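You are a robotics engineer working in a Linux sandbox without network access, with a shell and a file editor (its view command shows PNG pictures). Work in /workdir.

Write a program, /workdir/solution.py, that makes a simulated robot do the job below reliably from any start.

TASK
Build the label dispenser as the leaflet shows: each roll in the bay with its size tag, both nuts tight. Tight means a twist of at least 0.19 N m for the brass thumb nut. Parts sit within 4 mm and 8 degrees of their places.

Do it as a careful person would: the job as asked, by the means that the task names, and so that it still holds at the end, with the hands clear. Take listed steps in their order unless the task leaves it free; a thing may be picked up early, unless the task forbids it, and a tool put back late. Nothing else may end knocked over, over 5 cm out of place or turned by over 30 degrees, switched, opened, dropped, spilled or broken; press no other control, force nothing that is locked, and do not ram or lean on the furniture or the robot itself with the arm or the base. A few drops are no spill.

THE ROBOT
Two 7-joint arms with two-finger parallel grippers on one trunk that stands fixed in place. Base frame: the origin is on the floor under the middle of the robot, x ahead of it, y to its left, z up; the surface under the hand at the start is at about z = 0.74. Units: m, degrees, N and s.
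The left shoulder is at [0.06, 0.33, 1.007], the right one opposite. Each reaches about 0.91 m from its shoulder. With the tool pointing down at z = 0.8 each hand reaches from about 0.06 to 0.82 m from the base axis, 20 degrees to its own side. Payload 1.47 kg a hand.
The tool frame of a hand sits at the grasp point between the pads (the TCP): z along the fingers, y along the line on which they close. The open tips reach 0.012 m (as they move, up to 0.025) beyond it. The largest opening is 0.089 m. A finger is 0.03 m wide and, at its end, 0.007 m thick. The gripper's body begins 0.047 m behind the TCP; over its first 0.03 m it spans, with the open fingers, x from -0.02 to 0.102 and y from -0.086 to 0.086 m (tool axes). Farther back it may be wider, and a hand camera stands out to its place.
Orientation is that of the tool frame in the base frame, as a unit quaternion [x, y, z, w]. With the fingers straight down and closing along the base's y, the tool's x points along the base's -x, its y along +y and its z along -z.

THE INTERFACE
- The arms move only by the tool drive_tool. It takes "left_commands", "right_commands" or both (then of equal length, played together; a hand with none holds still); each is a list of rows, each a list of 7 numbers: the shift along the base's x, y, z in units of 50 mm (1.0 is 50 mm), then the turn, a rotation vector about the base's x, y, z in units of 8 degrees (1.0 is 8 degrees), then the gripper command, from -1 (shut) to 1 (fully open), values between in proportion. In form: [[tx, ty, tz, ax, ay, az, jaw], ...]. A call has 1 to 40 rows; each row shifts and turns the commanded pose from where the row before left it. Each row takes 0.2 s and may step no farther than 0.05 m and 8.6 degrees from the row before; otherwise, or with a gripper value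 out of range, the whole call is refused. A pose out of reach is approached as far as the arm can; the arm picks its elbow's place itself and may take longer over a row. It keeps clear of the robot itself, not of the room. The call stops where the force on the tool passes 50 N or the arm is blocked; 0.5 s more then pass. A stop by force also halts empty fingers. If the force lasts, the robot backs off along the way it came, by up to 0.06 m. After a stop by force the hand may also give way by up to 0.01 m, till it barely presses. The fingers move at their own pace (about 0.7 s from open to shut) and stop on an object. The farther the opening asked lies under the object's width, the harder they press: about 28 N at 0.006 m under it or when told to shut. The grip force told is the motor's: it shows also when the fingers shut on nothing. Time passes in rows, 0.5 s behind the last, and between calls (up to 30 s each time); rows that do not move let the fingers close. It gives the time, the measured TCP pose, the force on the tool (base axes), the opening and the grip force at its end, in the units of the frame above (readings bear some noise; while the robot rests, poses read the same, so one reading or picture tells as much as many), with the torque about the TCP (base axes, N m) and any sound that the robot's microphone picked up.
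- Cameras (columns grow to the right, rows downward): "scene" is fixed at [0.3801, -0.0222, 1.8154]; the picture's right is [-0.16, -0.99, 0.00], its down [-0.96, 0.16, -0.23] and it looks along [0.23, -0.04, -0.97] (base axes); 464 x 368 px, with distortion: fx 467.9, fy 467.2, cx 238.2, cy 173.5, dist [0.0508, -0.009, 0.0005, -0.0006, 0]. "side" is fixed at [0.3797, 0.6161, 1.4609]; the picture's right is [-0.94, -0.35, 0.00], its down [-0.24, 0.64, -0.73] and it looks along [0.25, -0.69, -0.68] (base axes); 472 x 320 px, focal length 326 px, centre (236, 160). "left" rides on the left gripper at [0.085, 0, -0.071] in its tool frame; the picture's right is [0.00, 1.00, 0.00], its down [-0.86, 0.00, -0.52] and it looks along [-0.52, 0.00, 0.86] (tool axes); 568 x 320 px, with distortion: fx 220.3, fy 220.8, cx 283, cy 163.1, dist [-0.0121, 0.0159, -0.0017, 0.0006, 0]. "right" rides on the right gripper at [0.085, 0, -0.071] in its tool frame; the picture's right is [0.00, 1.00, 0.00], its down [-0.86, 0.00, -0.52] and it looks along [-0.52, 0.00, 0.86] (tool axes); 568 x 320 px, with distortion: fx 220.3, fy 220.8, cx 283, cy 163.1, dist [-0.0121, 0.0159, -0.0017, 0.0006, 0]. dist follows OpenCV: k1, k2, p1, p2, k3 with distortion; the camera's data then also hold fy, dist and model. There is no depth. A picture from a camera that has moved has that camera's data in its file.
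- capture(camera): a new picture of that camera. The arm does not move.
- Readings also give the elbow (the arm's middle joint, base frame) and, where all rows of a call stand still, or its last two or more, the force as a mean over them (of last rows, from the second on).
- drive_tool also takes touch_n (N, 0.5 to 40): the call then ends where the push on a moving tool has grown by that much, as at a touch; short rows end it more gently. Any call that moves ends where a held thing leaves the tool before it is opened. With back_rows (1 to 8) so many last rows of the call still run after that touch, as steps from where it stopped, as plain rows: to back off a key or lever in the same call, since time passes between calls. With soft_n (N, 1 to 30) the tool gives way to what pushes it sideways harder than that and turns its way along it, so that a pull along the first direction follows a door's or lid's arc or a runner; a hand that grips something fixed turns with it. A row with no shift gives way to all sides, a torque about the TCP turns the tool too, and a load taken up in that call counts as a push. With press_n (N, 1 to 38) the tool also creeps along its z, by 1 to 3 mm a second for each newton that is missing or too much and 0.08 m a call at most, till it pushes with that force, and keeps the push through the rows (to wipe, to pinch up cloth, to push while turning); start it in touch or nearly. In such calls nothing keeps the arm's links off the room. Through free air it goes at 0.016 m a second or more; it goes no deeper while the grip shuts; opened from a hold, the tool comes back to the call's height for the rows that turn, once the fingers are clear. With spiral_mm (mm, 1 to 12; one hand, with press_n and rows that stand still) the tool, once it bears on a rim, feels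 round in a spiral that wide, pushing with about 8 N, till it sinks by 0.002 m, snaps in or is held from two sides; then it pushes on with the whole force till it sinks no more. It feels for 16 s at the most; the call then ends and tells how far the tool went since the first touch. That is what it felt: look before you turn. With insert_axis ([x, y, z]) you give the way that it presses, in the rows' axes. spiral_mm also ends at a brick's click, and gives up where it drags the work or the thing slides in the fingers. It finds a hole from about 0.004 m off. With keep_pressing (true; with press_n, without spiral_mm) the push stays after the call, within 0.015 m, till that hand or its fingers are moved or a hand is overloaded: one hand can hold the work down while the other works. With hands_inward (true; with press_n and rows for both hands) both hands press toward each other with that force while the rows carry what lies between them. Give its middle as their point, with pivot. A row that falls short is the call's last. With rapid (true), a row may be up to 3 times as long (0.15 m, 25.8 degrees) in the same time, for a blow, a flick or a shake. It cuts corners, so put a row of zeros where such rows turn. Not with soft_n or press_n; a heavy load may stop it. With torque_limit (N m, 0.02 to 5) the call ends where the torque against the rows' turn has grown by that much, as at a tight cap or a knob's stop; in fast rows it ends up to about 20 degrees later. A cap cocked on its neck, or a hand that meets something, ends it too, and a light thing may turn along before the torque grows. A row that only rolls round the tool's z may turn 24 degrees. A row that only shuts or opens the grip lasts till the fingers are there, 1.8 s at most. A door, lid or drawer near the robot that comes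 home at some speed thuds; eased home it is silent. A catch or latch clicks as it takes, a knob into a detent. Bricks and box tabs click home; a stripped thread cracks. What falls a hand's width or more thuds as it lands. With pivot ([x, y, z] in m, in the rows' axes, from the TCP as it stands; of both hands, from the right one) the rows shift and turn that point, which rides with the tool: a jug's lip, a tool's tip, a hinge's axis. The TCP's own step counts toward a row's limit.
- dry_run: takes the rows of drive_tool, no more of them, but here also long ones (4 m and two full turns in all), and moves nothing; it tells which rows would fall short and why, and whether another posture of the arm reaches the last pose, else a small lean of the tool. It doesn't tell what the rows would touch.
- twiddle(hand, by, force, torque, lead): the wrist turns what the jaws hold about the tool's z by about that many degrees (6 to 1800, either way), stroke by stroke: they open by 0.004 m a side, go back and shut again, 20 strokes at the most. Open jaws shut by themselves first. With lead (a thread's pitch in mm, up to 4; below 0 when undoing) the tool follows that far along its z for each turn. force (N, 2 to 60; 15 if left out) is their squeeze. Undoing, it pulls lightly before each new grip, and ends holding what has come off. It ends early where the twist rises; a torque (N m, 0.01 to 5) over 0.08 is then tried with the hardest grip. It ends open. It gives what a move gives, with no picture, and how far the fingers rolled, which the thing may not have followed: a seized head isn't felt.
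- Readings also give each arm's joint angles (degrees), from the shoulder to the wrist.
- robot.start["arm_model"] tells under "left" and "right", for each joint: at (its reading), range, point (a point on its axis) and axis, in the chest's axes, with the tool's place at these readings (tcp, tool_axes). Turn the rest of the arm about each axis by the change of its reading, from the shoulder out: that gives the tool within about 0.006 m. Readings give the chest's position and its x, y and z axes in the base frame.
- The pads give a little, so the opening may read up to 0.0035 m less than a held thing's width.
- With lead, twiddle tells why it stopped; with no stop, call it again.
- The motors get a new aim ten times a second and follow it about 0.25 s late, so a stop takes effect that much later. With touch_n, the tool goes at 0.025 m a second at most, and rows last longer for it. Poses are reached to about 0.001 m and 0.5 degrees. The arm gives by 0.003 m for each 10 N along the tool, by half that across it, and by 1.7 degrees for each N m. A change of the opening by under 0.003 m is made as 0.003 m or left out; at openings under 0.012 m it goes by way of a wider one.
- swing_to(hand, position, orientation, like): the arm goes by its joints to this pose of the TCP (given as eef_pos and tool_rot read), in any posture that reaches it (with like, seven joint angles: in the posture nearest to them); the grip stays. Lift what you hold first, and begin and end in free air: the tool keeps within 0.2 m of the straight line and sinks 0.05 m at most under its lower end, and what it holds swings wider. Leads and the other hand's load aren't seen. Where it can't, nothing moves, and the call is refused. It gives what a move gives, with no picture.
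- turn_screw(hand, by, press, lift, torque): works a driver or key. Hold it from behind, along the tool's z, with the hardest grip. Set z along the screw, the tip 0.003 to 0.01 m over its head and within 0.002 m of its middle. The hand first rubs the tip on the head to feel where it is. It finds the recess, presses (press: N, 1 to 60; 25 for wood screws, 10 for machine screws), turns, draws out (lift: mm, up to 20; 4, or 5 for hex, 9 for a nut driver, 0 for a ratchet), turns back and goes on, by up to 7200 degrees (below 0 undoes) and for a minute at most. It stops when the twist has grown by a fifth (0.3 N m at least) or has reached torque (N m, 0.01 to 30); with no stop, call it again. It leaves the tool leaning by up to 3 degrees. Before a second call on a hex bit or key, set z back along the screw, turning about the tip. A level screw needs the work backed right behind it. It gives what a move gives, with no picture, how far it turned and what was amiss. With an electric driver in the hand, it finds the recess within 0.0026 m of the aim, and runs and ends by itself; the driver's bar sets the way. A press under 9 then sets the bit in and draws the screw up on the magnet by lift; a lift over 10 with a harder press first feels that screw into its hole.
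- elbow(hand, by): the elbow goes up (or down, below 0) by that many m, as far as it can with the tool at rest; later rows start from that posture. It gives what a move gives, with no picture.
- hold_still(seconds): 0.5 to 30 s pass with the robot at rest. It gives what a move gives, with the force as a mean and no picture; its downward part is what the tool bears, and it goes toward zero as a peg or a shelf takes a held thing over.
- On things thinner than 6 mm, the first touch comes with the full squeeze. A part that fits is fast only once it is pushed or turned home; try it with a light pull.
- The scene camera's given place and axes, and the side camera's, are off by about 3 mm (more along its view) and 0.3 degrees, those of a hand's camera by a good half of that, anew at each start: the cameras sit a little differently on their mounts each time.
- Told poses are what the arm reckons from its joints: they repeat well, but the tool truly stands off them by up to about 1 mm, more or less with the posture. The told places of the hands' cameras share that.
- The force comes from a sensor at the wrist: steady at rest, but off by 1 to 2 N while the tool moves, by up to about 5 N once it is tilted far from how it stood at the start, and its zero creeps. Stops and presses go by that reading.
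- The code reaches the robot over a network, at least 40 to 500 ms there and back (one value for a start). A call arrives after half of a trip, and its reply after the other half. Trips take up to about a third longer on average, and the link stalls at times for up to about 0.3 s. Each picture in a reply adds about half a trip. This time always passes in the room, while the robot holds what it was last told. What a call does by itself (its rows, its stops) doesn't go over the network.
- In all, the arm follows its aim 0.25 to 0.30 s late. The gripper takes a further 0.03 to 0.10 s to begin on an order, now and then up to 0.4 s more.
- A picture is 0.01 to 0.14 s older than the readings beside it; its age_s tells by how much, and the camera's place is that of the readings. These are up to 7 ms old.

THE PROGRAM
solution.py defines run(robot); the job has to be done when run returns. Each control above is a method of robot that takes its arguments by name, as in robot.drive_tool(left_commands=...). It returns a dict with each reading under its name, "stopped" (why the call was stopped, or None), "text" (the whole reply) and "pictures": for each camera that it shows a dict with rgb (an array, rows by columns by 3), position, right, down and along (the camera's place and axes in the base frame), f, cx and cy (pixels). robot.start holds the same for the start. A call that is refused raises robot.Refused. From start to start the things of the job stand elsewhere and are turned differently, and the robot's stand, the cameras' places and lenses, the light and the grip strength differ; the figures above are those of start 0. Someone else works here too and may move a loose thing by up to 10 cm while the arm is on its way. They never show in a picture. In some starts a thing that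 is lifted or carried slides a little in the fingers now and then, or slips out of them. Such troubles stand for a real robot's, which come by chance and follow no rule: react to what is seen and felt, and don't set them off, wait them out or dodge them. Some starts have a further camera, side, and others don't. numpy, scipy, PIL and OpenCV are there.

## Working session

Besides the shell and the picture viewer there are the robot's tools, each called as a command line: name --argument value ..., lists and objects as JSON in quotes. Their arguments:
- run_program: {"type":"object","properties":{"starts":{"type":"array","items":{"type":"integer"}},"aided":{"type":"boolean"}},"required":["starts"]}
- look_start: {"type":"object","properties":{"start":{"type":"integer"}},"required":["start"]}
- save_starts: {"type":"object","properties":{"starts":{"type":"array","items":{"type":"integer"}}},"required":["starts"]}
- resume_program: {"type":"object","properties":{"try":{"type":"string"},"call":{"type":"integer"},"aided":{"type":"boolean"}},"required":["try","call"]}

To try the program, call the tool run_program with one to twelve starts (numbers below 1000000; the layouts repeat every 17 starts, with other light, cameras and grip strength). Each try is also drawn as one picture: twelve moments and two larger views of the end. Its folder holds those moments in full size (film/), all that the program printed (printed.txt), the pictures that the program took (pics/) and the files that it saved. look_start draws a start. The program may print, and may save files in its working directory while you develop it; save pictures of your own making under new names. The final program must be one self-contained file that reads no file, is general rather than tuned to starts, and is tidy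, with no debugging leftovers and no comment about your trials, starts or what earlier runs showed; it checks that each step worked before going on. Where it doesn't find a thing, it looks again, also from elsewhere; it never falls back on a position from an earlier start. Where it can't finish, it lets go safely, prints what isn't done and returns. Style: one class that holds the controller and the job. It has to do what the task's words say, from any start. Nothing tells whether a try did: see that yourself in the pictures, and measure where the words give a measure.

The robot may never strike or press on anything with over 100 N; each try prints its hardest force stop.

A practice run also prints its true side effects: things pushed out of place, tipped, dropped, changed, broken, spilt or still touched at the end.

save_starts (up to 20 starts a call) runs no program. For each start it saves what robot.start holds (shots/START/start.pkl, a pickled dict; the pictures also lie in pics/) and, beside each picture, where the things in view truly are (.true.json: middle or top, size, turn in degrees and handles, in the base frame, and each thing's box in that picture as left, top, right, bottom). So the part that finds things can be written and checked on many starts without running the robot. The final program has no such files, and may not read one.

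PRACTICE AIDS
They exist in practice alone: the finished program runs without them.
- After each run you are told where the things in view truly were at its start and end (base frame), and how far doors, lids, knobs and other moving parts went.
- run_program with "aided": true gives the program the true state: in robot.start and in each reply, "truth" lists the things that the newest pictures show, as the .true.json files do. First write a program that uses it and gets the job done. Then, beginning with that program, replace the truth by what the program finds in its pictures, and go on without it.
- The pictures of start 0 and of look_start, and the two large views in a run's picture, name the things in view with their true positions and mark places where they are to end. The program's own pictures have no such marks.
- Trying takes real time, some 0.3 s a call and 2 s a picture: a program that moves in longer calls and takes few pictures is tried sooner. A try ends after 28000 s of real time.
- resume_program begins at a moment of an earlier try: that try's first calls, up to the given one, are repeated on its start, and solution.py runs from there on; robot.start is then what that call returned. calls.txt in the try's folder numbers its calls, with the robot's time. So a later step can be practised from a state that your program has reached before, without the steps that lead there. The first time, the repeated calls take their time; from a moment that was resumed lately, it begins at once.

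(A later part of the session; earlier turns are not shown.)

```bash
cd /workdir && ls && wc -l src/*.py && cat build.sh && cat src/a_geom.py src/b_arm.py
```

```text
__pycache__
build.sh
col.pkl
dd
dev.py
dropdata.py
e1.py
ed.py
fit1.pkl
fit2.pkl
geo.py
lib0.py
mkresume.py
o1
o2
pfit.py
pics
runs
sheet.py
shots
sol_019.py
solution.py
src
src_bak020
start0
t1.py
t10.py
t11.py
t12.py
t13.py
t14.py
t2.py
t20.py
t21.py
t22.py
t23.py
t23f.py
t24.py
t25.py
t26.py
t27.py
t28.py
t29.py
t3.py
t30.py
t31.py
t32.py
t33.py
t34.py
t35.py
t36.py
t37.py
t38.py
t39.py
t4.py
t40.py
t41.py
t42.py
t43.py
t44.py
t45.py
t46.py
t47.py
t48.py
t49.py
t5.py
t50.py
t51.py
t52.py
t53.py
t54.py
t55.py
t56.py
t6.py
t7.py
t8.py
t9.py
up.py
v
x_drop.py
x_probe.py
x_touch.py
   207 src/a_geom.py
    52 src/b_arm.py
   187 src/c_vision.py
   211 src/d_parts.py
   262 src/e_search.py
    62 src/f_ground.py
   246 src/g_motion.py
   271 src/h_look.py
   231 src/i_plan.py
   308 src/j_act.py
   128 src/k_job.py
     4 src/x_job.py
   101 src/z_dev.py
  2270 total
#!/bin/bash
cd /workdir; if [ "$1" = final ]; then cat src/[a-y]_*.py > solution.py; else cat src/[a-z]_*.py > solution.py; fi; python -m py_compile solution.py && wc -l solution.py
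from functools import cache
from itertools import product
from types import SimpleNamespace as Record

import cv2
import numpy as np
from scipy.spatial.transform import Rotation

MM = 1e-3
DEG = np.pi / 180
X, Y, Z = np.eye(3)

# Colours are told apart in the plane of log(red / green) and log(green / blue).
# Each paint fills a sector of it: angles in degrees, then least and greatest distance from grey.
PAINTS = {'red': (-5, 33, .36, 2), 'orange': (34, 62, .6, 2), 'wood': (50, 70, .28, .58), 'brass': (62, 81, .58, 1.3),
          'yellow': (74, 92, .7, 2), 'green': (100, 148, .3, 2), 'blue': (200, 252, .29, 2)}
WOOD_HUE, TABLE_HUE = (.2, .37), (.02, .08)
COLOURS = [*PAINTS, 'black', 'dark', 'silver', 'print', 'tint', 'slate']


# ---------------------------------------------------------------- poses

def turn(axis, degrees):
    """Rotation matrix about a unit axis."""
    return cv2.Rodrigues(np.asarray(axis, float) * degrees * DEG)[0]


def pose(position=(0, 0, 0), rotation=None):
    T = np.eye(4)
    T[:3, 3] = position
    if rotation is not None:
        T[:3, :3] = rotation
    return T


def inverse(T):
    return pose(-T[:3, :3].T @ T[:3, 3], T[:3, :3].T)


def apply(T, points):
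    return np.asarray(points) @ T[:3, :3].T + T[:3, 3]


def twist(x):
    """Pose from a shift (m) and a rotation vector (rad)."""
    return pose(x[:3], cv2.Rodrigues(np.array(x[3:6], float))[0])


def nudged(T, x):
    """T shifted by x[:3] and turned about its own origin by x[3:], both in the outer frame."""
    return pose(T[:3, 3] + x[:3], cv2.Rodrigues(np.array(x[3:6], float))[0] @ T[:3, :3])


def shifted(T, shift):
    return pose(T[:3, 3] + shift, T[:3, :3])


def gap(A, B):
    """Shift and rotation vector that take pose A to pose B."""
    return np.r_[B[:3, 3] - A[:3, 3], Rotation.from_matrix(B[:3, :3] @ A[:3, :3].T).as_rotvec()]


def unit(v):
    return v / np.maximum(np.linalg.norm(v, axis=-1, keepdims=True), 1e-12)


def angle(a, b):
    return np.arccos(np.clip(unit(np.asarray(a, float)) @ unit(np.asarray(b, float)), -1, 1)) / DEG


# ---------------------------------------------------------------- solid models (given in mm)

def prism(axis, outline, low, high):
    """Convex piece: an outline in the two other coordinates, drawn out along an axis."""
    outline = np.asarray(outline, float) * MM
    others = [i for i in range(3) if i != axis]
    ends = np.zeros((2, len(outline), 3))
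    ends[:, :, others] = outline
    ends[:, :, axis] = np.array([[low], [high]]) * MM
    along = np.eye(3)[axis]
    normals = unit(np.cross(np.roll(ends[0], -1, 0) - ends[0], along))
    normals *= np.sign(((ends[0] - ends[0].mean(0)) * normals).sum(1))[:, None]
    planes = np.vstack([np.c_[normals, (normals * ends[0]).sum(1)],
                        np.r_[-along, -low * MM], np.r_[along, high * MM]])
    lines = [(a, b) for ring in ends for a, b in zip(ring, np.roll(ring, -1, 0))]
    return Record(planes=planes, lines=lines + list(zip(*ends)), ends=ends, round=None)


def box(x, y, z):
    return prism(2, [(x[0], y[0]), (x[1], y[0]), (x[1], y[1]), (x[0], y[1])], *z)


def cylinder(axis, radius, low, high, centre=(0, 0)):
    a = np.arange(20) * np.pi / 10
    piece = prism(axis, np.c_[np.cos(a), np.sin(a)] * radius + centre, low, high)
    piece.lines = []
    piece.round = Record(ends=piece.ends.mean(1), radius=radius * MM, axis=axis)
    return piece


def circle(axis, centre, radius, step):
    """Points and tangents of a circle about a coordinate axis."""
    n = max(16, int(2 * np.pi * radius / step))
    a = (np.arange(n) + .5)[:, None] * 2 * np.pi / n
    u, v = np.delete(np.eye(3), axis, 0)
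    return centre + radius * (np.cos(a) * u + np.sin(a) * v), np.cos(a) * v - np.sin(a) * u


def spaced(a, b, step):
    n = max(1, int(round(np.linalg.norm(b - a) / step)))
    return a + (b - a) * (np.arange(n)[:, None] + .5) / n


def spread_out(points, count):
    """Indices of up to count points, each as far as can be from those before it."""
    chosen, distance = [], np.linalg.norm(points - points.mean(0), axis=1) + 1
    for _ in range(min(count, len(points))):
        chosen.append(distance.argmax())
        distance = np.minimum(distance, np.linalg.norm(points - points[chosen[-1]], axis=1))
    return chosen


def depth(model, points):
    """How far points lie outside a model; below zero inside. Never more than the true distance."""
    heights = points @ model.planes[:, :3].T - model.planes[:, 3]
    return np.maximum.reduceat(heights, model.first, 1).min(1)


def solid(pieces, holes=(), step=3.):
    """A union of convex pieces, with sample points on its edges and faces.

    holes: (axis, centre, radius) of rims that show in pictures only."""
    step *= MM
    model = Record(planes=np.vstack([p.planes for p in pieces]), step=step,
                   first=np.cumsum([0] + [len(p.planes) for p in pieces[:-1]]),
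                   rounds=[p.round for p in pieces if p.round], pieces=pieces,
                   corners=np.vstack([p.ends.reshape(-1, 3) for p in pieces]))
    points, tangents, skin, normals = [], [], [], []
    for piece in pieces:
        for a, b in piece.lines:
            if np.linalg.norm(b - a) > .6 * step:
                points.append(spaced(a, b, step))
                tangents.append(np.tile(unit(b - a), (len(points[-1]), 1)))
        for end in piece.round.ends if piece.round else ():
            p, t = circle(piece.round.axis, end, piece.round.radius, step)
            points.append(p)
            tangents.append(t)
        low, high = piece.ends
        for a, b, plane in zip(low, np.roll(low, -1, 0), piece.planes):
            side = spaced(a, b, 1.5 * step)[:, None] + spaced(0 * a, high[0] - low[0], 1.5 * step)
            skin.append(side.reshape(-1, 3))
            normals.append(np.tile(plane[:3], (len(skin[-1]), 1)))
        for ring, plane in zip(piece.ends, piece.planes[-2:]):
            ticks = [spaced(*np.array([[a], [b]]), 1.5 * step)[:, 0] for a, b in zip(ring.min(0), ring.max(0))]
            grid = np.stack(np.meshgrid(*ticks), -1).reshape(-1, 3)
            skin.append(grid[(grid @ piece.planes[:-2, :3].T < piece.planes[:-2, 3]).all(1)])
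            normals.append(np.tile(plane[:3], (len(skin[-1]), 1)))
    points, tangents, skin, normals = map(np.vstack, (points, tangents, skin, normals))

    # Seams between flush pieces are no edges: exactly half of a small ring round them is inside.
    u = unit(np.cross(tangents, np.eye(3)[np.abs(tangents).argmin(1)]))
    v = np.cross(tangents, u)
    inside = sum(depth(model, points + .3 * MM * (np.cos(a) * u + np.sin(a) * v)) < 1e-9
                 for a in (np.arange(16) + .5) * np.pi / 8)
    keep = (inside != 8) & (inside < 15)
    rims = [circle(axis, np.array(centre) * MM, radius * MM, step / 2) for axis, centre, radius in holes]
    model.points = np.vstack([points[keep]] + [p for p, _ in rims])
    model.tangents = np.vstack([tangents[keep]] + [t for _, t in rims])
    bare = depth(model, skin + .3 * MM * normals) > 0
    for axis, centre, radius in holes:
        bare &= np.linalg.norm(skin - np.array(centre) * MM, axis=1) > (radius + 1) * MM
    model.skin, model.normals = skin[bare], normals[bare]
    model.radius = np.linalg.norm(model.corners, axis=1).max()
    return model


def contour(model, eye):
    """Edge points and tangents of a model, with the sides of its cylinders as seen from eye."""
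    points, tangents = [model.points], [model.tangents]
    for c in model.rounds:
        axis = np.eye(3)[c.axis]
        out = (eye - c.ends[0]) * (1 - axis)
        ratio = c.radius / max(np.linalg.norm(out), 1e-9)
        if ratio < .9:
            for sign in (-1, 1):
                rim = c.radius * (ratio * unit(out) + sign * np.sqrt(1 - ratio ** 2) * np.cross(axis, unit(out)))
                points.append(spaced(*c.ends, model.step) + rim)
                tangents.append(np.tile(axis, (len(points[-1]), 1)))
    return np.vstack(points), np.vstack(tangents)


def blocked(model, eye, points, grow=-.15 * MM):
    """Which lines of sight from eye to points pass through the model, grown by a margin."""
    rays = points - eye
    along = np.clip(-(rays @ eye) / (rays ** 2).sum(1), 0, 1)
    near = np.flatnonzero(np.linalg.norm(eye + along[:, None] * rays, axis=1) < model.radius + 2 * abs(grow))
    result = np.zeros(len(points), bool)
    room = np.float32(model.planes[:, 3] + grow - model.planes[:, :3] @ eye)
    for first in range(0, len(near), 1000):
        some = near[first:first + 1000]
        rate = np.float32(rays[some] @ model.planes[:, :3].T)
        rate[np.abs(rate) < 1e-12] = 1e-12
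        t = room / rate
        enter = np.maximum.reduceat(np.where(rate < 0, t, 0), model.first, 1)
        leave = np.minimum.reduceat(np.where(rate > 0, t, 1), model.first, 1)
        result[some] = (np.maximum(enter, 0) < np.minimum(leave, 1)).any(1)
    return result


# ---------------------------------------------------------------- arm kinematics

def make_arm(model, chest):
    """An arm's joint axes in the base frame, with the joint ranges that leave room for small moves."""
    limits = np.array(model['range']) + [8, -8]
    limits[0], limits[3, 0] = (-100, 100), 42
    return Record(at=np.array(model['at']), points=apply(chest, model['point']), limits=limits,
                  axes=unit(np.array(model['axis']) @ chest[:3, :3].T),
                  tool=chest @ pose(model['tcp'], Rotation.from_matrix(np.array(model['tool_axes']).T).as_matrix()))


def forward(arm, joints):
    """Tool poses, joint points and joint axes for rows of joint angles."""
    T = np.tile(np.eye(4), (len(joints), 1, 1))
    points, axes = [], []
    for point, axis, change in zip(arm.points, arm.axes, (joints - arm.at).T * DEG):
        points.append(T[:, :3, :3] @ point + T[:, :3, 3])
        axes.append(T[:, :3, :3] @ axis)
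        K = np.cross(np.eye(3), axis)
        step = np.tile(np.eye(4), (len(joints), 1, 1))
        step[:, :3, :3] += np.sin(change)[:, None, None] * K + (1 - np.cos(change))[:, None, None] * (K @ K)
        step[:, :3, 3] = point - step[:, :3, :3] @ point
        T = T @ step
    return T @ arm.tool, np.stack(points, 1), np.stack(axes, 1)


def postures(arm, targets, now=None):
    """Joint angles for tool poses, and which of the poses they reach: with the elbow up, or on from the angles now."""
    targets = np.reshape(targets, (-1, 4, 4))
    joints, (low, high) = np.tile([0., 0, 0, 115, 0, 65, 0] if now is None else now, (len(targets), 1)), arm.limits.T
    if now is None:
        wrist = targets[:, :3, 3] - .2 * targets[:, :3, 2] - arm.points[0]
        ahead = forward(arm, joints[:1])[0][0, :3, 3] - arm.points[0]
        joints[:, 0] = (np.arctan2(wrist[:, 1], wrist[:, 0]) - np.arctan2(ahead[1], ahead[0])) / DEG * arm.axes[0, 2]
    else:
        low, high = np.minimum(low, now), np.maximum(high, now)
    free, roll = [0, 1, 3, 4, 5, 6], joints[0, 6]
    for count in range(24):
        tools, points, axes = forward(arm, joints)
        rotation = Rotation.from_matrix(targets[:, :3, :3] @ np.swapaxes(tools[:, :3, :3], 1, 2)).as_rotvec()
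        if count < 2:
            joints[:, 6] += (rotation * axes[:, 6]).sum(1) / DEG
            continue
        error = np.c_[targets[:, :3, 3] - tools[:, :3, 3], .2 * rotation]
        J = np.concatenate([np.cross(axes, tools[:, None, :3, 3] - points), .2 * axes], 2)[:, free]
        step = np.linalg.solve(J @ np.swapaxes(J, 1, 2) + 1e-4 * np.eye(6), J @ error[..., None])[..., 0]
        joints[:, free] += step / np.maximum(1, np.abs(step).max(1, keepdims=True) / .4) / DEG
        joints[:, 6] = (joints[:, 6] - roll + 180) % 360 - 180 + roll
        joints[:, :6] = np.clip(joints[:, :6], low[:6], high[:6])
    return joints, (np.linalg.norm(error, axis=1) < .5 * MM) & (now is not None or np.abs(joints[:, 6]) < high[6])
```

```bash
cd /workdir && cat src/c_vision.py src/d_parts.py
```

```text
# ---------------------------------------------------------------- pictures

def camera_pose(picture):
    axes = np.array([picture['right'], picture['down'], picture['along']], float).T
    return pose(picture['position'], Rotation.from_matrix(axes).as_matrix())


def chroma(rgb):
    """Brightness and the two log colour ratios of each pixel."""
    smooth = cv2.GaussianBlur(np.asarray(rgb, np.float32), (0, 0), .7)
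    logs = np.log(smooth + 8)
    return smooth.mean(2), logs[..., :2] - logs[..., 1:]


def colour_cast(picture):
    """The camera's colour cast: the one that makes both the trays' and the table's hues commonest."""
    bright, ratios = chroma(picture['rgb'])
    counts = np.histogram2d(*ratios[(bright > 50) & (bright < 235)].T, [np.arange(-.305, .8, .01)] * 2)[0]
    counts = cv2.GaussianBlur(counts, (0, 0), 2.5)
    casts = np.array(list(product(range(-12, 13), repeat=2)))
    score = -(casts ** 2).sum(1) / 60
    for hue in (WOOD_HUE, TABLE_HUE):
        score += np.log(counts[tuple((casts + np.round(np.multiply(hue, 100)).astype(int) + 30).T)] + 1)
    return casts[score.argmax()] / 100


def colour_maps(rgb, cast):
    """For each of COLOURS, how well each pixel matches it, from 0 to 255."""
    def step(value):
        return 1 / (1 + np.exp(-np.clip(value, -20, 20)))

    bright, ratios = chroma(rgb)
    ratios = ratios - np.float32(cast)
    a, b = ratios[..., 0], ratios[..., 1]
    strength, maps = np.hypot(a, b), {}
    for name, (first, last, least, most) in PAINTS.items():
        after, before = (b * np.cos(k * DEG) - a * np.sin(k * DEG) for k in (first, last))
        within = np.minimum(np.minimum(after, -before), most - strength)
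        maps[name] = step(np.minimum(within, strength - least) / .015)
        if name == 'blue':  # it fades in the shade, where it comes near the colour of the base
            maps[name] = np.maximum(step(np.minimum(within, strength - least * np.clip(.45 + bright / 150, 0, 1)) / .015),
                                    .5 * step(np.minimum(within + .03, strength - .4 * least) / .015))
    grey = np.hypot(a - .03, b - .03)
    logs = np.log(np.asarray(rgb, np.float32).mean(2) + 20)
    spread = np.sqrt(np.maximum(cv2.blur(logs * logs, (7, 7)) - cv2.blur(logs, (7, 7)) ** 2, 0))
    maps['black'] = step((45 - bright) / 5) * step((.36 - grey) / .03) * step((a + b + .24) / .03)
    maps['dark'] = np.maximum(maps['black'], step((100 - bright) / 6) * step((.15 - grey) / .03) * step((a + b + .05) / .02))
    maps['silver'] = (step((bright - 48) / 6) * step((.2 - grey) / .03) * step((a + .04) / .015) *
                      step((cv2.GaussianBlur(a - b, (0, 0), 1) + .045 + .1 * np.maximum(b - .08, 0)) / .008))
    maps['print'] = cv2.blur(step((spread - .11) / .025) * step((.22 - grey) / .04) * step((bright - 30) / 6), (3, 3))
    maps['tint'] = cv2.dilate(step((grey - .2) / .03) * (1 - maps['wood']), np.ones((3, 3)))
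    maps['slate'] = step((.01 - a - b) / .02) * step((a + b + .65) / .05) * step((.2 - np.abs(a - b)) / .03)
    for name in ('red', 'brass', 'yellow', 'green', 'blue'):  # blur eats into small patches
        maps[name] = cv2.dilate(maps[name], cv2.getStructuringElement(cv2.MORPH_CROSS, (3, 3)))
    return np.array([maps[name] * 255 for name in COLOURS], np.uint8)


def make_view(picture, cast=(0, 0)):
    """A picture with its lens, its told pose, its colour classes and its colour gradients."""
    rgb = np.asarray(picture['rgb'], np.float32)
    tone = cv2.transform(cv2.GaussianBlur(rgb, (0, 0), .6),
                         np.array([[.33, .34, .33], [1., -1., 0], [.5, .5, -1.]], np.float32))
    level = cv2.GaussianBlur(tone[..., 0] + 25, (0, 0), 4)[..., None]
    return Record(told=camera_pose(picture), pose=camera_pose(picture), blockers=[], weights=np.ones(3, np.float32),
                  focal=np.array([picture['f'], picture.get('fy', picture['f'])]),
                  centre=np.array([picture['cx'], picture['cy']]),
                  dist=np.asarray(picture.get('dist', np.zeros(5)), float),
                  size=np.array(rgb.shape[1::-1]), colours=colour_maps(rgb, cast),
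                  slope=[cv2.Sobel(tone, cv2.CV_32F, *d, scale=1 / 8) / level for d in ((1, 0), (0, 1))])


def dulled(view):
    """A view in which colour counts for more than brightness, for things with highlights."""
    return Record(**{**vars(view), 'weights': np.float32([.3, 1.5, 1.5])})


def project(view, points):
    """Pixels of points given in the camera's frame; far outside the picture if they are not in front."""
    z = points[..., 2]
    x, y = points[..., 0] / np.maximum(z, 1e-3), points[..., 1] / np.maximum(z, 1e-3)
    k1, k2, p1, p2, k3 = view.dist
    r2 = np.minimum(x * x + y * y, 4.)
    gain = 1 + r2 * (k1 + r2 * (k2 + r2 * k3))
    pixels = np.stack([x * gain + 2 * p1 * x * y + p2 * (r2 + 2 * x * x),
                       y * gain + p1 * (r2 + 2 * y * y) + 2 * p2 * x * y], -1) * view.focal + view.centre
    return np.where((z > .01)[..., None], np.clip(pixels, -9999, 9999), -9999)


def sight_lines(view, pixels):
    """Directions (base frame) in which pixels look."""
    lens = np.array([[view.focal[0], 0, view.centre[0]], [0, view.focal[1], view.centre[1]], [0, 0, 1]])
    flat = cv2.undistortPoints(pixels.reshape(-1, 1, 2).astype(np.float64), lens, view.dist)[:, 0]
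    return unit(np.c_[flat, np.ones(len(flat))]) @ view.pose[:3, :3].T


def in_picture(view, pixels, border=3):
    return ((pixels >= border) & (pixels <= view.size - 1 - border)).all(-1)


def sample(image, pixels):
    """Bilinear values of an image at an array of pixels."""
    flat = pixels.reshape(-1, 2).astype(np.float32)
    rows = max(1, -(-len(flat) // 4096))
    grid = np.resize(flat, (rows * min(4096, max(1, len(flat))), 2)).reshape(rows, -1, 2)
    values = cv2.remap(image, grid, None, cv2.INTER_LINEAR, borderMode=cv2.BORDER_REPLICATE)
    return values.reshape(grid.shape[0] * grid.shape[1], -1)[:len(flat)].reshape(pixels.shape[:-1] + image.shape[2:])


def in_sight(view, points, others):
    """Which points (base frame) the picture shows, given (model, pose, margin) of what may hide them."""
    seen = in_picture(view, project(view, apply(inverse(view.pose), points)))
    for model, T, grow in list(others) + view.blockers:
        back = inverse(T)
        seen[seen] = ~blocked(model, apply(back, view.pose[:3, 3]), apply(back, points[seen]), grow)
    return seen


def visible_edges(view, model, T, others=(), every=1):
    """The model's edge points and tangents (its own frame) that a view shows."""
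    eye = apply(inverse(T), view.pose[:3, 3])
    points, tangents = (a[::every] for a in contour(model, eye))
    keep = np.linalg.norm(np.cross(unit(points - eye), tangents), axis=1) > .25
    heights = points @ T[2, :3] + T[2, 3]
    if np.ptp(heights) > 28 * MM and not model.rounds:  # the foot of an upright plate may be in a holder
        keep &= heights > view.table + 15 * MM
    keep[keep] = in_sight(view, apply(T, points[keep]), [(model, T, -.15 * MM), *others])
    return points[keep], tangents[keep]


def edge_lines(view, T, points, tangents):
    """Pixels and picture normals of edge points; T (one or many) takes them into the camera's frame."""
    R, p = np.swapaxes(T[..., :3, :3], -1, -2), T[..., None, :3, 3]
    pixels = project(view, points @ R + p)
    along = unit(project(view, (points + .5 * MM * tangents) @ R + p) - pixels)
    return pixels, along[..., ::-1] * [-1, 1]


def contrast(view, pixels, normals):
    """Colour gradient along the normals."""
    return (sample(view.slope[0], pixels) * normals[..., :1] + sample(view.slope[1], pixels) * normals[..., 1:]) * view.weights


def match_edges(view, pixels, normals, reach):
    """Offset of the likeliest picture edge along each normal, and a weight for it."""
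    steps = np.arange(-np.ceil(2 * reach + 1), np.ceil(2 * reach + 1) + .1, .5)
    line = pixels[:, None] + steps[:, None] * normals[:, None]
    side = 1.2 * normals[:, None, ::-1] * [1, -1]
    profile = np.linalg.norm(sum(contrast(view, line + k * side, normals[:, None]) for k in (-1, 0, 1)) / 3, axis=2)
    left, mid, right = profile[:, :-2], profile[:, 1:-1], profile[:, 2:]
    offsets = steps[1:-1] + .25 * (left - right) / np.minimum(left - 2 * mid + right, -1e-9)
    strength = mid ** 2 / (mid ** 2 + .05 ** 2) * ((mid > left) & (mid >= right) & (mid > .012))
    best = (strength * np.exp(-.5 * (steps[1:-1] / reach) ** 2)).argmax(1)
    rows = np.arange(len(pixels))
    weight = strength[rows, best] * in_picture(view, pixels)
    return np.where(weight > 0, offsets[rows, best], 0), weight


def align(terms, transforms, spread, reaches=(2.5, 2, 1.5, 1.2, 1, .8, .7, .7)):
    """Robust Gauss-Newton fit of model edges to picture edges.

    terms: (view, points, tangents); transforms(x) gives each term's camera-from-model pose;
    spread: prior standard deviations of x about zero. Returns x, its covariance, and for
    each term the share of points that found their edge."""
    spread = np.asarray(spread, float)
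    x = np.zeros(len(spread))
    for reach in reaches:
        now = transforms(x)
        moved = [transforms(x + d) for d in np.diag(spread * 1e-3)]
        H, g, support = np.eye(len(x)), -x / spread, []
        for k, (view, points, tangents) in enumerate(terms):
            if not len(points):
                support.append(0.)
                continue
            pixels, normals = edge_lines(view, now[k], points, tangents)
            offset, weight = match_edges(view, pixels, normals, reach)
            support.append(np.mean((weight > .15) & (np.abs(offset) < 1)))
            J = np.zeros((len(points), len(x)))
            for j, other in enumerate(moved):
                if not np.array_equal(other[k], now[k]):
                    J[:, j] = ((project(view, apply(other[k], points)) - pixels) * normals).sum(1) * 1e3
            weight = weight / (1 + (offset / reach) ** 2) ** 2
            H += J.T @ (J * weight[:, None])
            g += J.T @ (offset * weight)
        x = x + np.linalg.solve(H, g) * spread
    return x, np.linalg.inv(H) * np.outer(spread, spread), support


# ---------------------------------------------------------------- the kit (sizes in mm)

DIRECTIONS = np.array([[np.sqrt(1 - z * z) * np.cos(2.4 * k), np.sqrt(1 - z * z) * np.sin(2.4 * k), z]
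                       for k, z in enumerate(np.linspace(-.99, .99, 100))])


def both(low, high):
    """A span and its mirror image."""
    return (low, high), (-high, -low)


def mirrored(outline):
    return outline, [(-a, b) for a, b in outline]


def make_base():
    pieces = [box((-94.6, 94.6), (-154.6, 154.6), (0, 8))]
    for y in (-134, -67, 0, 67, 134):
        pieces += [box(np.add(x, 33), np.add(w, y), (8, 21)) for x in both(39, 55) for w in both(3.5, 6.3)]
        pieces += [box(np.add(x, 33), (y - 6.3, y + 6.3), (8, 21)) for x in both(57.1, 59.6)]
    for y in (-100.5, -33.5, 33.5, 100.5):
        pieces += [box(np.add(x, -85.3), (y - 15.6, y + 15.6), (8, 15)) for x in both(3, 5.1)]
        pieces += [box((-90.4, -80.2), np.add(w, y), (8, 15)) for w in both(16.7, 18.6)]
    for y in (-140, 140):
        pieces += [cylinder(2, 8, 8, 20, (-57, y)), cylinder(2, 3, 20, 44.5, (-57, y))]
    return make_kind('base', solid(pieces, step=4), 'slate', [np.eye(3)], [np.eye(3)], None, entry=0)


def grips(anchors, closing, width, depths, offsets=(0,), cost=0.):
    """Tool poses in a part's frame that shut along an axis on anchor points, from all sides.

    The anchor lies so deep behind the fingertips and so far off the pads' middle; the
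    first of each choice is the best."""
    poses, costs = [], []
    for (i, anchor), (j, deep), offset, sign, a in product(
            enumerate(anchors), enumerate(depths), offsets, (1, -1), range(0, 360, 15)):
        z = turn(closing, a) @ np.roll(closing, 1)
        R = np.c_[np.cross(sign * closing, z), sign * closing, z]
        poses.append(pose((np.array(anchor) - R @ [offset, 0, fingertip(width) - deep]) * MM, R))
        costs.append(cost + .4 * i + .5 * j + .06 * abs(offset))
    return Record(poses=np.array(poses), costs=np.array(costs), widths=np.full(len(poses), width))


def joined(records):
    return Record(**{name: np.concatenate([vars(record)[name] for record in records]) for name in vars(records[0])})


def make_aspects(model, colours, colour):
    """For each of DIRECTIONS, the part's area and probes that show from there.

    Two in three lie on the part and carry its colours; every third lies just outside its outline."""
    margin = min(2 * MM + .05 * model.radius, 6 * MM)
    points, wanted, areas = [], [], []
    for d in DIRECTIONS:
        flat = np.eye(3) - np.outer(d, d)
        facing = model.normals @ d
        on = np.flatnonzero((facing > min(.2, facing[colours >= 0].max() - .01)) & (colours >= 0))
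        on = on[::len(on) // 400 + 1]
        hidden = blocked(model, d, model.skin[on])
        on = on[hidden <= hidden.all()]
        on = np.resize(on[spread_out(model.skin[on] @ flat, 64)], (32, 2))
        edges, tangents = contour(model, d)
        side = margin * unit(np.cross(tangents, d))
        off = np.vstack([edges + side, edges - side])[::len(edges) // 200 * 2 + 1]
        off = off[~blocked(model, d, 2 * off - d, .5 * margin)]
        off = off[np.resize(spread_out(off @ flat, 32), (32, 1))]
        points.append(np.concatenate([model.skin[on], off], 1).reshape(-1, 3))
        wanted.append(np.c_[colours[on], np.full(32, colour)].ravel())
        areas.append(np.maximum(facing, 0).sum() * (1.5 * model.step) ** 2)
    return Record(points=np.float32(points), colours=np.array(wanted), areas=np.array(areas))


def make_kind(name, model, colour, symmetries, rests, holds, entry, drop=0., paint=None):
    """rests: turns in which the part can lie, the way it is built in first. holds: its usual grips, then those for
    when it has fallen. entry: how far it is lowered between its neighbours. drop: how far above its seat it is let go."""
    colour = COLOURS.index(colour)
    colours = np.full(len(model.skin), colour)
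    if paint:
        colours = paint(model.skin / MM, model.normals, colours)
    chosen = np.random.default_rng(0).permutation(np.flatnonzero(colours >= 0))[:300]
    probes = Record(points=model.skin[chosen], normals=model.normals[chosen], colours=colours[chosen])
    return Record(name=name, model=model, colour=colour, probes=probes, aspects=make_aspects(model, colours, colour),
                  rests=rests, grips=holds and (holds[0], joined(holds)), width=holds and holds[0].widths[0], fallen=None,
                  symmetries=np.array([pose(rotation=R) for R in symmetries]), round=len(symmetries) > 8,
                  glossy=name == 'roller', threaded=name == 'nut', lettered=name.endswith('tag'),
                  entry=entry * MM, drop=drop * MM, length=np.eye(3)[np.ptp(model.corners, axis=0).argmax()])


def make_kit():
    """The parts in the leaflet's order, each with its seat in the frame of the base."""
    same, crosswise, level = np.eye(3), turn(Z, 90), turn(X, 90)
    half = [same, turn(Z, 180)]
    spin = [turn(Z, a) for a in range(0, 360, 15)]
    flat = [same, level, level.T]
    tooth = [(28.7, -9.4), (55, -9.4), (55, 24), (52, 27), (31.4, 27), (28.7, 20.3)]
    middle = [(-19.3, -9.4), (19.3, -9.4), (19.3, 20.3), (16.6, 27), (-16.6, 27), (-19.3, 20.3)]
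    bar = [(-55, 7.5), (55, 7.5), (55, 24), (52, 27), (-52, 27), (-55, 24)]
    notched = solid([box((-55, 55), (-2, 2), (-27, -9.4))] + [prism(1, edge, -2, 2) for edge in (middle, *mirrored(tooth))])
    holds = [grips([(0, 0, 10)], Y, 4, (12, 6)), grips([(42, 0, 15), (44, 0, -15), (0, 0, -17)], Y, 4, (10, 5), cost=.8),
             grips([(42, 0, 0), (0, 0, 0)], Z, 54, (2, 5), (0, 8, -8), cost=1)]
    cheek, lit = (make_kind('cheek', notched, colour, half, flat, holds, entry=13) for colour in ('black', 'dark'))
    cheek.fallen = lit  # its faces look grey once they are turned up to the light
    divider = make_kind(
        'divider', solid([prism(1, bar, -2, 2)] + [box(x, (-2, 2), (-27, 7.5)) for x in both(36.2, 55)]), 'orange', half, flat,
        [grips([(0, 0, 17)], Y, 4, (10, 6)), grips([(38, 0, 17), (45, 0, -14)], Y, 4, (10, 5), cost=.8),
         grips([(45, 0, 0)], Z, 54, (2, 5), (0, 7, -7), cost=1), grips([(12, 0, 17.2)], Z, 19, (2, 5), (0, 6, -6), cost=1),
         grips([(45.6, 0, -14)], X, 19, (2, 5), (0, 6, -6), cost=1.4)], entry=30)
    roller = make_kind(
        'roller', solid([cylinder(2, 8, -129.7, 129.7), cylinder(2, 3.8, -143, 143)]), 'silver',
        [a @ b for a in (same, turn(X, 180)) for b in spin], [level],
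        [grips([(0, 0, 0), (0, 0, 25)], Y, 16, (7,)), grips([(0, 0, z) for z in (0, 25, 50, 75)], Y, 16, (7, 3.5), cost=1)],
        entry=40)
    strip = solid([box((-152, 152), (-9, 9), (-2, 2))], [(2, (x, 0, z), 3.7) for x in (-140, 140) for z in (-2, 2)])
    spare = [grips([(x, 0, 0) for x in (0, 30, 60, 95, 130, 148)], Y, 18, (4.5, 2), cost=1),
             grips([(45, 0, 0), (90, 0, 0)], Z, 4, (7, 0), cost=1)]
    peel, brake = (make_kind(name, strip, colour, [a @ b for a in half for b in (same, turn(X, 180))], [same],
                             [grips([(0, 0, 0)], Y, 18, depths), *spare], entry=entry, drop=drop)
                   for name, colour, depths, entry, drop in (('silver strip', 'silver', (7, 4.5), 25, 0),
                                                             ('red strip', 'red', (4.5, 3), 16, 4)))
    nut = make_kind(
        'nut', solid([cylinder(2, 12.3, -3.15, 8.25), cylinder(2, 8.9, -8.25, -3.15)],
                     [(2, (0, 0, z), 3) for z in (-8.25, 8.25)], step=1.5), 'brass', spin, [same, level, turn(X, 180)],
        [grips([(0, 0, 2.5)], Y, 26, (4.5, 2), (0, 6, -6, 10.5, -10.5)), grips([(0, 0, 0)], Z, 16, (4, 0), (0, 10, -10), cost=1)],
        entry=9, drop=6)
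    seats = [(cheek, (33, y, 35), same) for y in (134, -134)]
    seats += [(roller, (x, 0, 30), level) for x in (57, 9)]
    seats += [(divider, (33, y, 35), same) for y in (67, 0, -67)]
    seats += [(peel, (-57, 0, 22), crosswise), (brake, (-57, 0, 27.2), crosswise)]
    seats += [(nut, (-57, y, 38.2), same) for y in (140, -140)]
    sizes = (('XL', 'green', 34, -100.5), ('L', 'red', 36, -33.5), ('M', 'blue', 38, 33.5), ('S', 'yellow', 32, 100.5))

    def lettered(points, normals, colours):
        return np.where((points[:, 2] < -8) | (np.abs(points[:, 0]) < 9) & (points[:, 2] < 12), -1, colours)

    holds = [grips([(0, 0, 8)], Y, 3, (8, 4)), grips([(0, 0, 0)], Y, 3, (0, -5, -9), (0, 10, -10), cost=.8)]
    holds += [grips([(0, 0, 0)], axis, width, (1.5, 5), (0, 8, -8, 14, -14, 19, -19), cost=1) for axis, width in ((X, 30), (Z, 32))]
    for size, colour, _, y in sizes:
        tag = make_kind(size + ' tag', solid([box((-14.9, 14.9), (-1.5, 1.5), (-16, 15.8))], step=2), colour,
                        half, flat, holds, entry=8, paint=lettered)
        seats.append((tag, (-85.5, y, 24), crosswise))
    for size, colour, r, y in sizes:
        def paint(points, normals, colours, r=r):
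            ring = np.abs(np.hypot(*points[:, :2].T) - (r + 11) / 2) < (r - 23) / 2
            printed = np.select([points[:, 2] < 10, points[:, 2] > 15], [COLOURS.index('print'), COLOURS.index('tint')], -1)
            return np.where(np.abs(normals[:, 2]) < .5, printed, np.where(ring, colours, -1))
        height = 30 + np.sqrt((r + 8) ** 2 - 24 ** 2)
        holds = [grips([(0, 0, 0)], Y, 2 * r, (9,)), grips([(0, 0, 0)], Y, 2 * r, (5,), (0, 12, -12, 24, -24), cost=1),
                 grips([(0, 0, 0)], Z, 58, (0, -14), cost=1)]
        roll = make_kind(size + ' roll', solid([cylinder(2, r, -29, 29)], [(2, (0, 0, z), 12.5) for z in (-29, 29)]),
                         colour, spin, [level, same, turn(X, 180)], holds, entry=62 - height + r, paint=paint)
        seats.append((roll, (33, y, height), level))
    return [Record(kind=kind, seat=pose(np.array(at) * MM, R)) for kind, at, R in seats]


# ---------------------------------------------------------------- the hand (sizes in mm, tool frame)

def fingertip(opening):
    """How far the fingertips reach beyond the grasp point."""
    return np.sqrt(55 ** 2 - (opening / 2 - 9) ** 2) - 29.9


def finger_outline(half_width, tip, chamfer, length):
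    side = [(half_width, tip - length), (half_width, tip - chamfer), (half_width - chamfer, tip)]
    return side + [(-x, z) for x, z in side[::-1]]


@cache
def hand_model(opening):
    """The gripper's solid, the part of it that its own camera sees, and points on fingers and body."""
    h, tip = opening / 2, fingertip(opening)
    fingers = [prism(1, finger_outline(16, tip, 2, 20), *y) for y in both(h, h + 7)]
    fingers += [box((-16, 16), y, (tip - 20, tip - 9)) for y in both(h, h + 8.5)]
    fingers += [box((-16, 16), y, (tip - 44, tip - 18.5)) for y in both(h, h + 12)]
    link = [(h + 4, tip - 40), (h + 18, tip - 40), (h + 42, tip - 60), (h + 42, -80), (min(h + 4, 12), -80),
            (min(h + 4, 12), -58)]
    palm = [prism(0, outline, -17, 17) for outline in mirrored(link)]
    palm += [box((-21, 27), (-50, 50), (-80, -47)), box((-48, 36), (-52, 52), (-150, -77))]
    rest = [box((64, 104), (-18, 18), (-95, -51)), box((20, 80), (-8, 8), (-135, -85)), cylinder(2, 48, -290, -150)]
    fine, coarse = solid(fingers, step=3.5), solid(palm + rest, step=11)
    return Record(whole=solid(fingers + palm + rest, step=30), seen=solid(fingers + palm, step=30),
                  fingers=np.vstack([fine.points, fine.skin]), body=np.vstack([coarse.points, coarse.skin]))


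def slides_on(model, tool, opening):
    """Whether a hand can come along its fingers to a pose, given in a part's frame, without meeting the part."""
    points = apply(inverse(tool), model.points)
    return depth(hand_model(opening).whole, np.vstack([points + back * Z for back in (0, .008, .016, .025)])).min() > 0


def hands_clear(first, first_width, second, second_width, spare=2.5 * MM):
    """Whether two hands with these grips on one part stay apart, also as they open and as either draws back."""
    one, two = (hand_model(int(np.clip(width + 12, 15, 89))) for width in (first_width, second_width))
    for near, far, T in ((one, two, inverse(first) @ second), (two, one, inverse(second) @ first)):
        for back in (0, .02, .05):
            for points, margin in ((far.fingers[::3], spare), (far.body[::2], spare + 5 * MM)):
                if depth(near.whole, apply(T, points - back * Z)).min() < margin:
                    return False
    return depth(hand_model(first_width).whole, apply(inverse(first) @ second, two.fingers[::3])).min() > spare


def fingertip_model(opening):
    """The fingers' ends as they show in the hand's own picture."""
    h, tip = opening / 2, fingertip(opening) - 1.75
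    return solid([prism(1, finger_outline(14.6, tip - .3, 1.8, 36), *y) for y in both(h, h + 1.5)] +
                 [prism(1, finger_outline(16.05, tip, 2, 36), *y) for y in both(h + 1.5, h + 6.5)], step=1.5)


# The leaflet leans back behind the base.
LEAFLET = solid([prism(1, [(115, 0), (380, 0), (380, 300)], -190, 210)], step=200)
```

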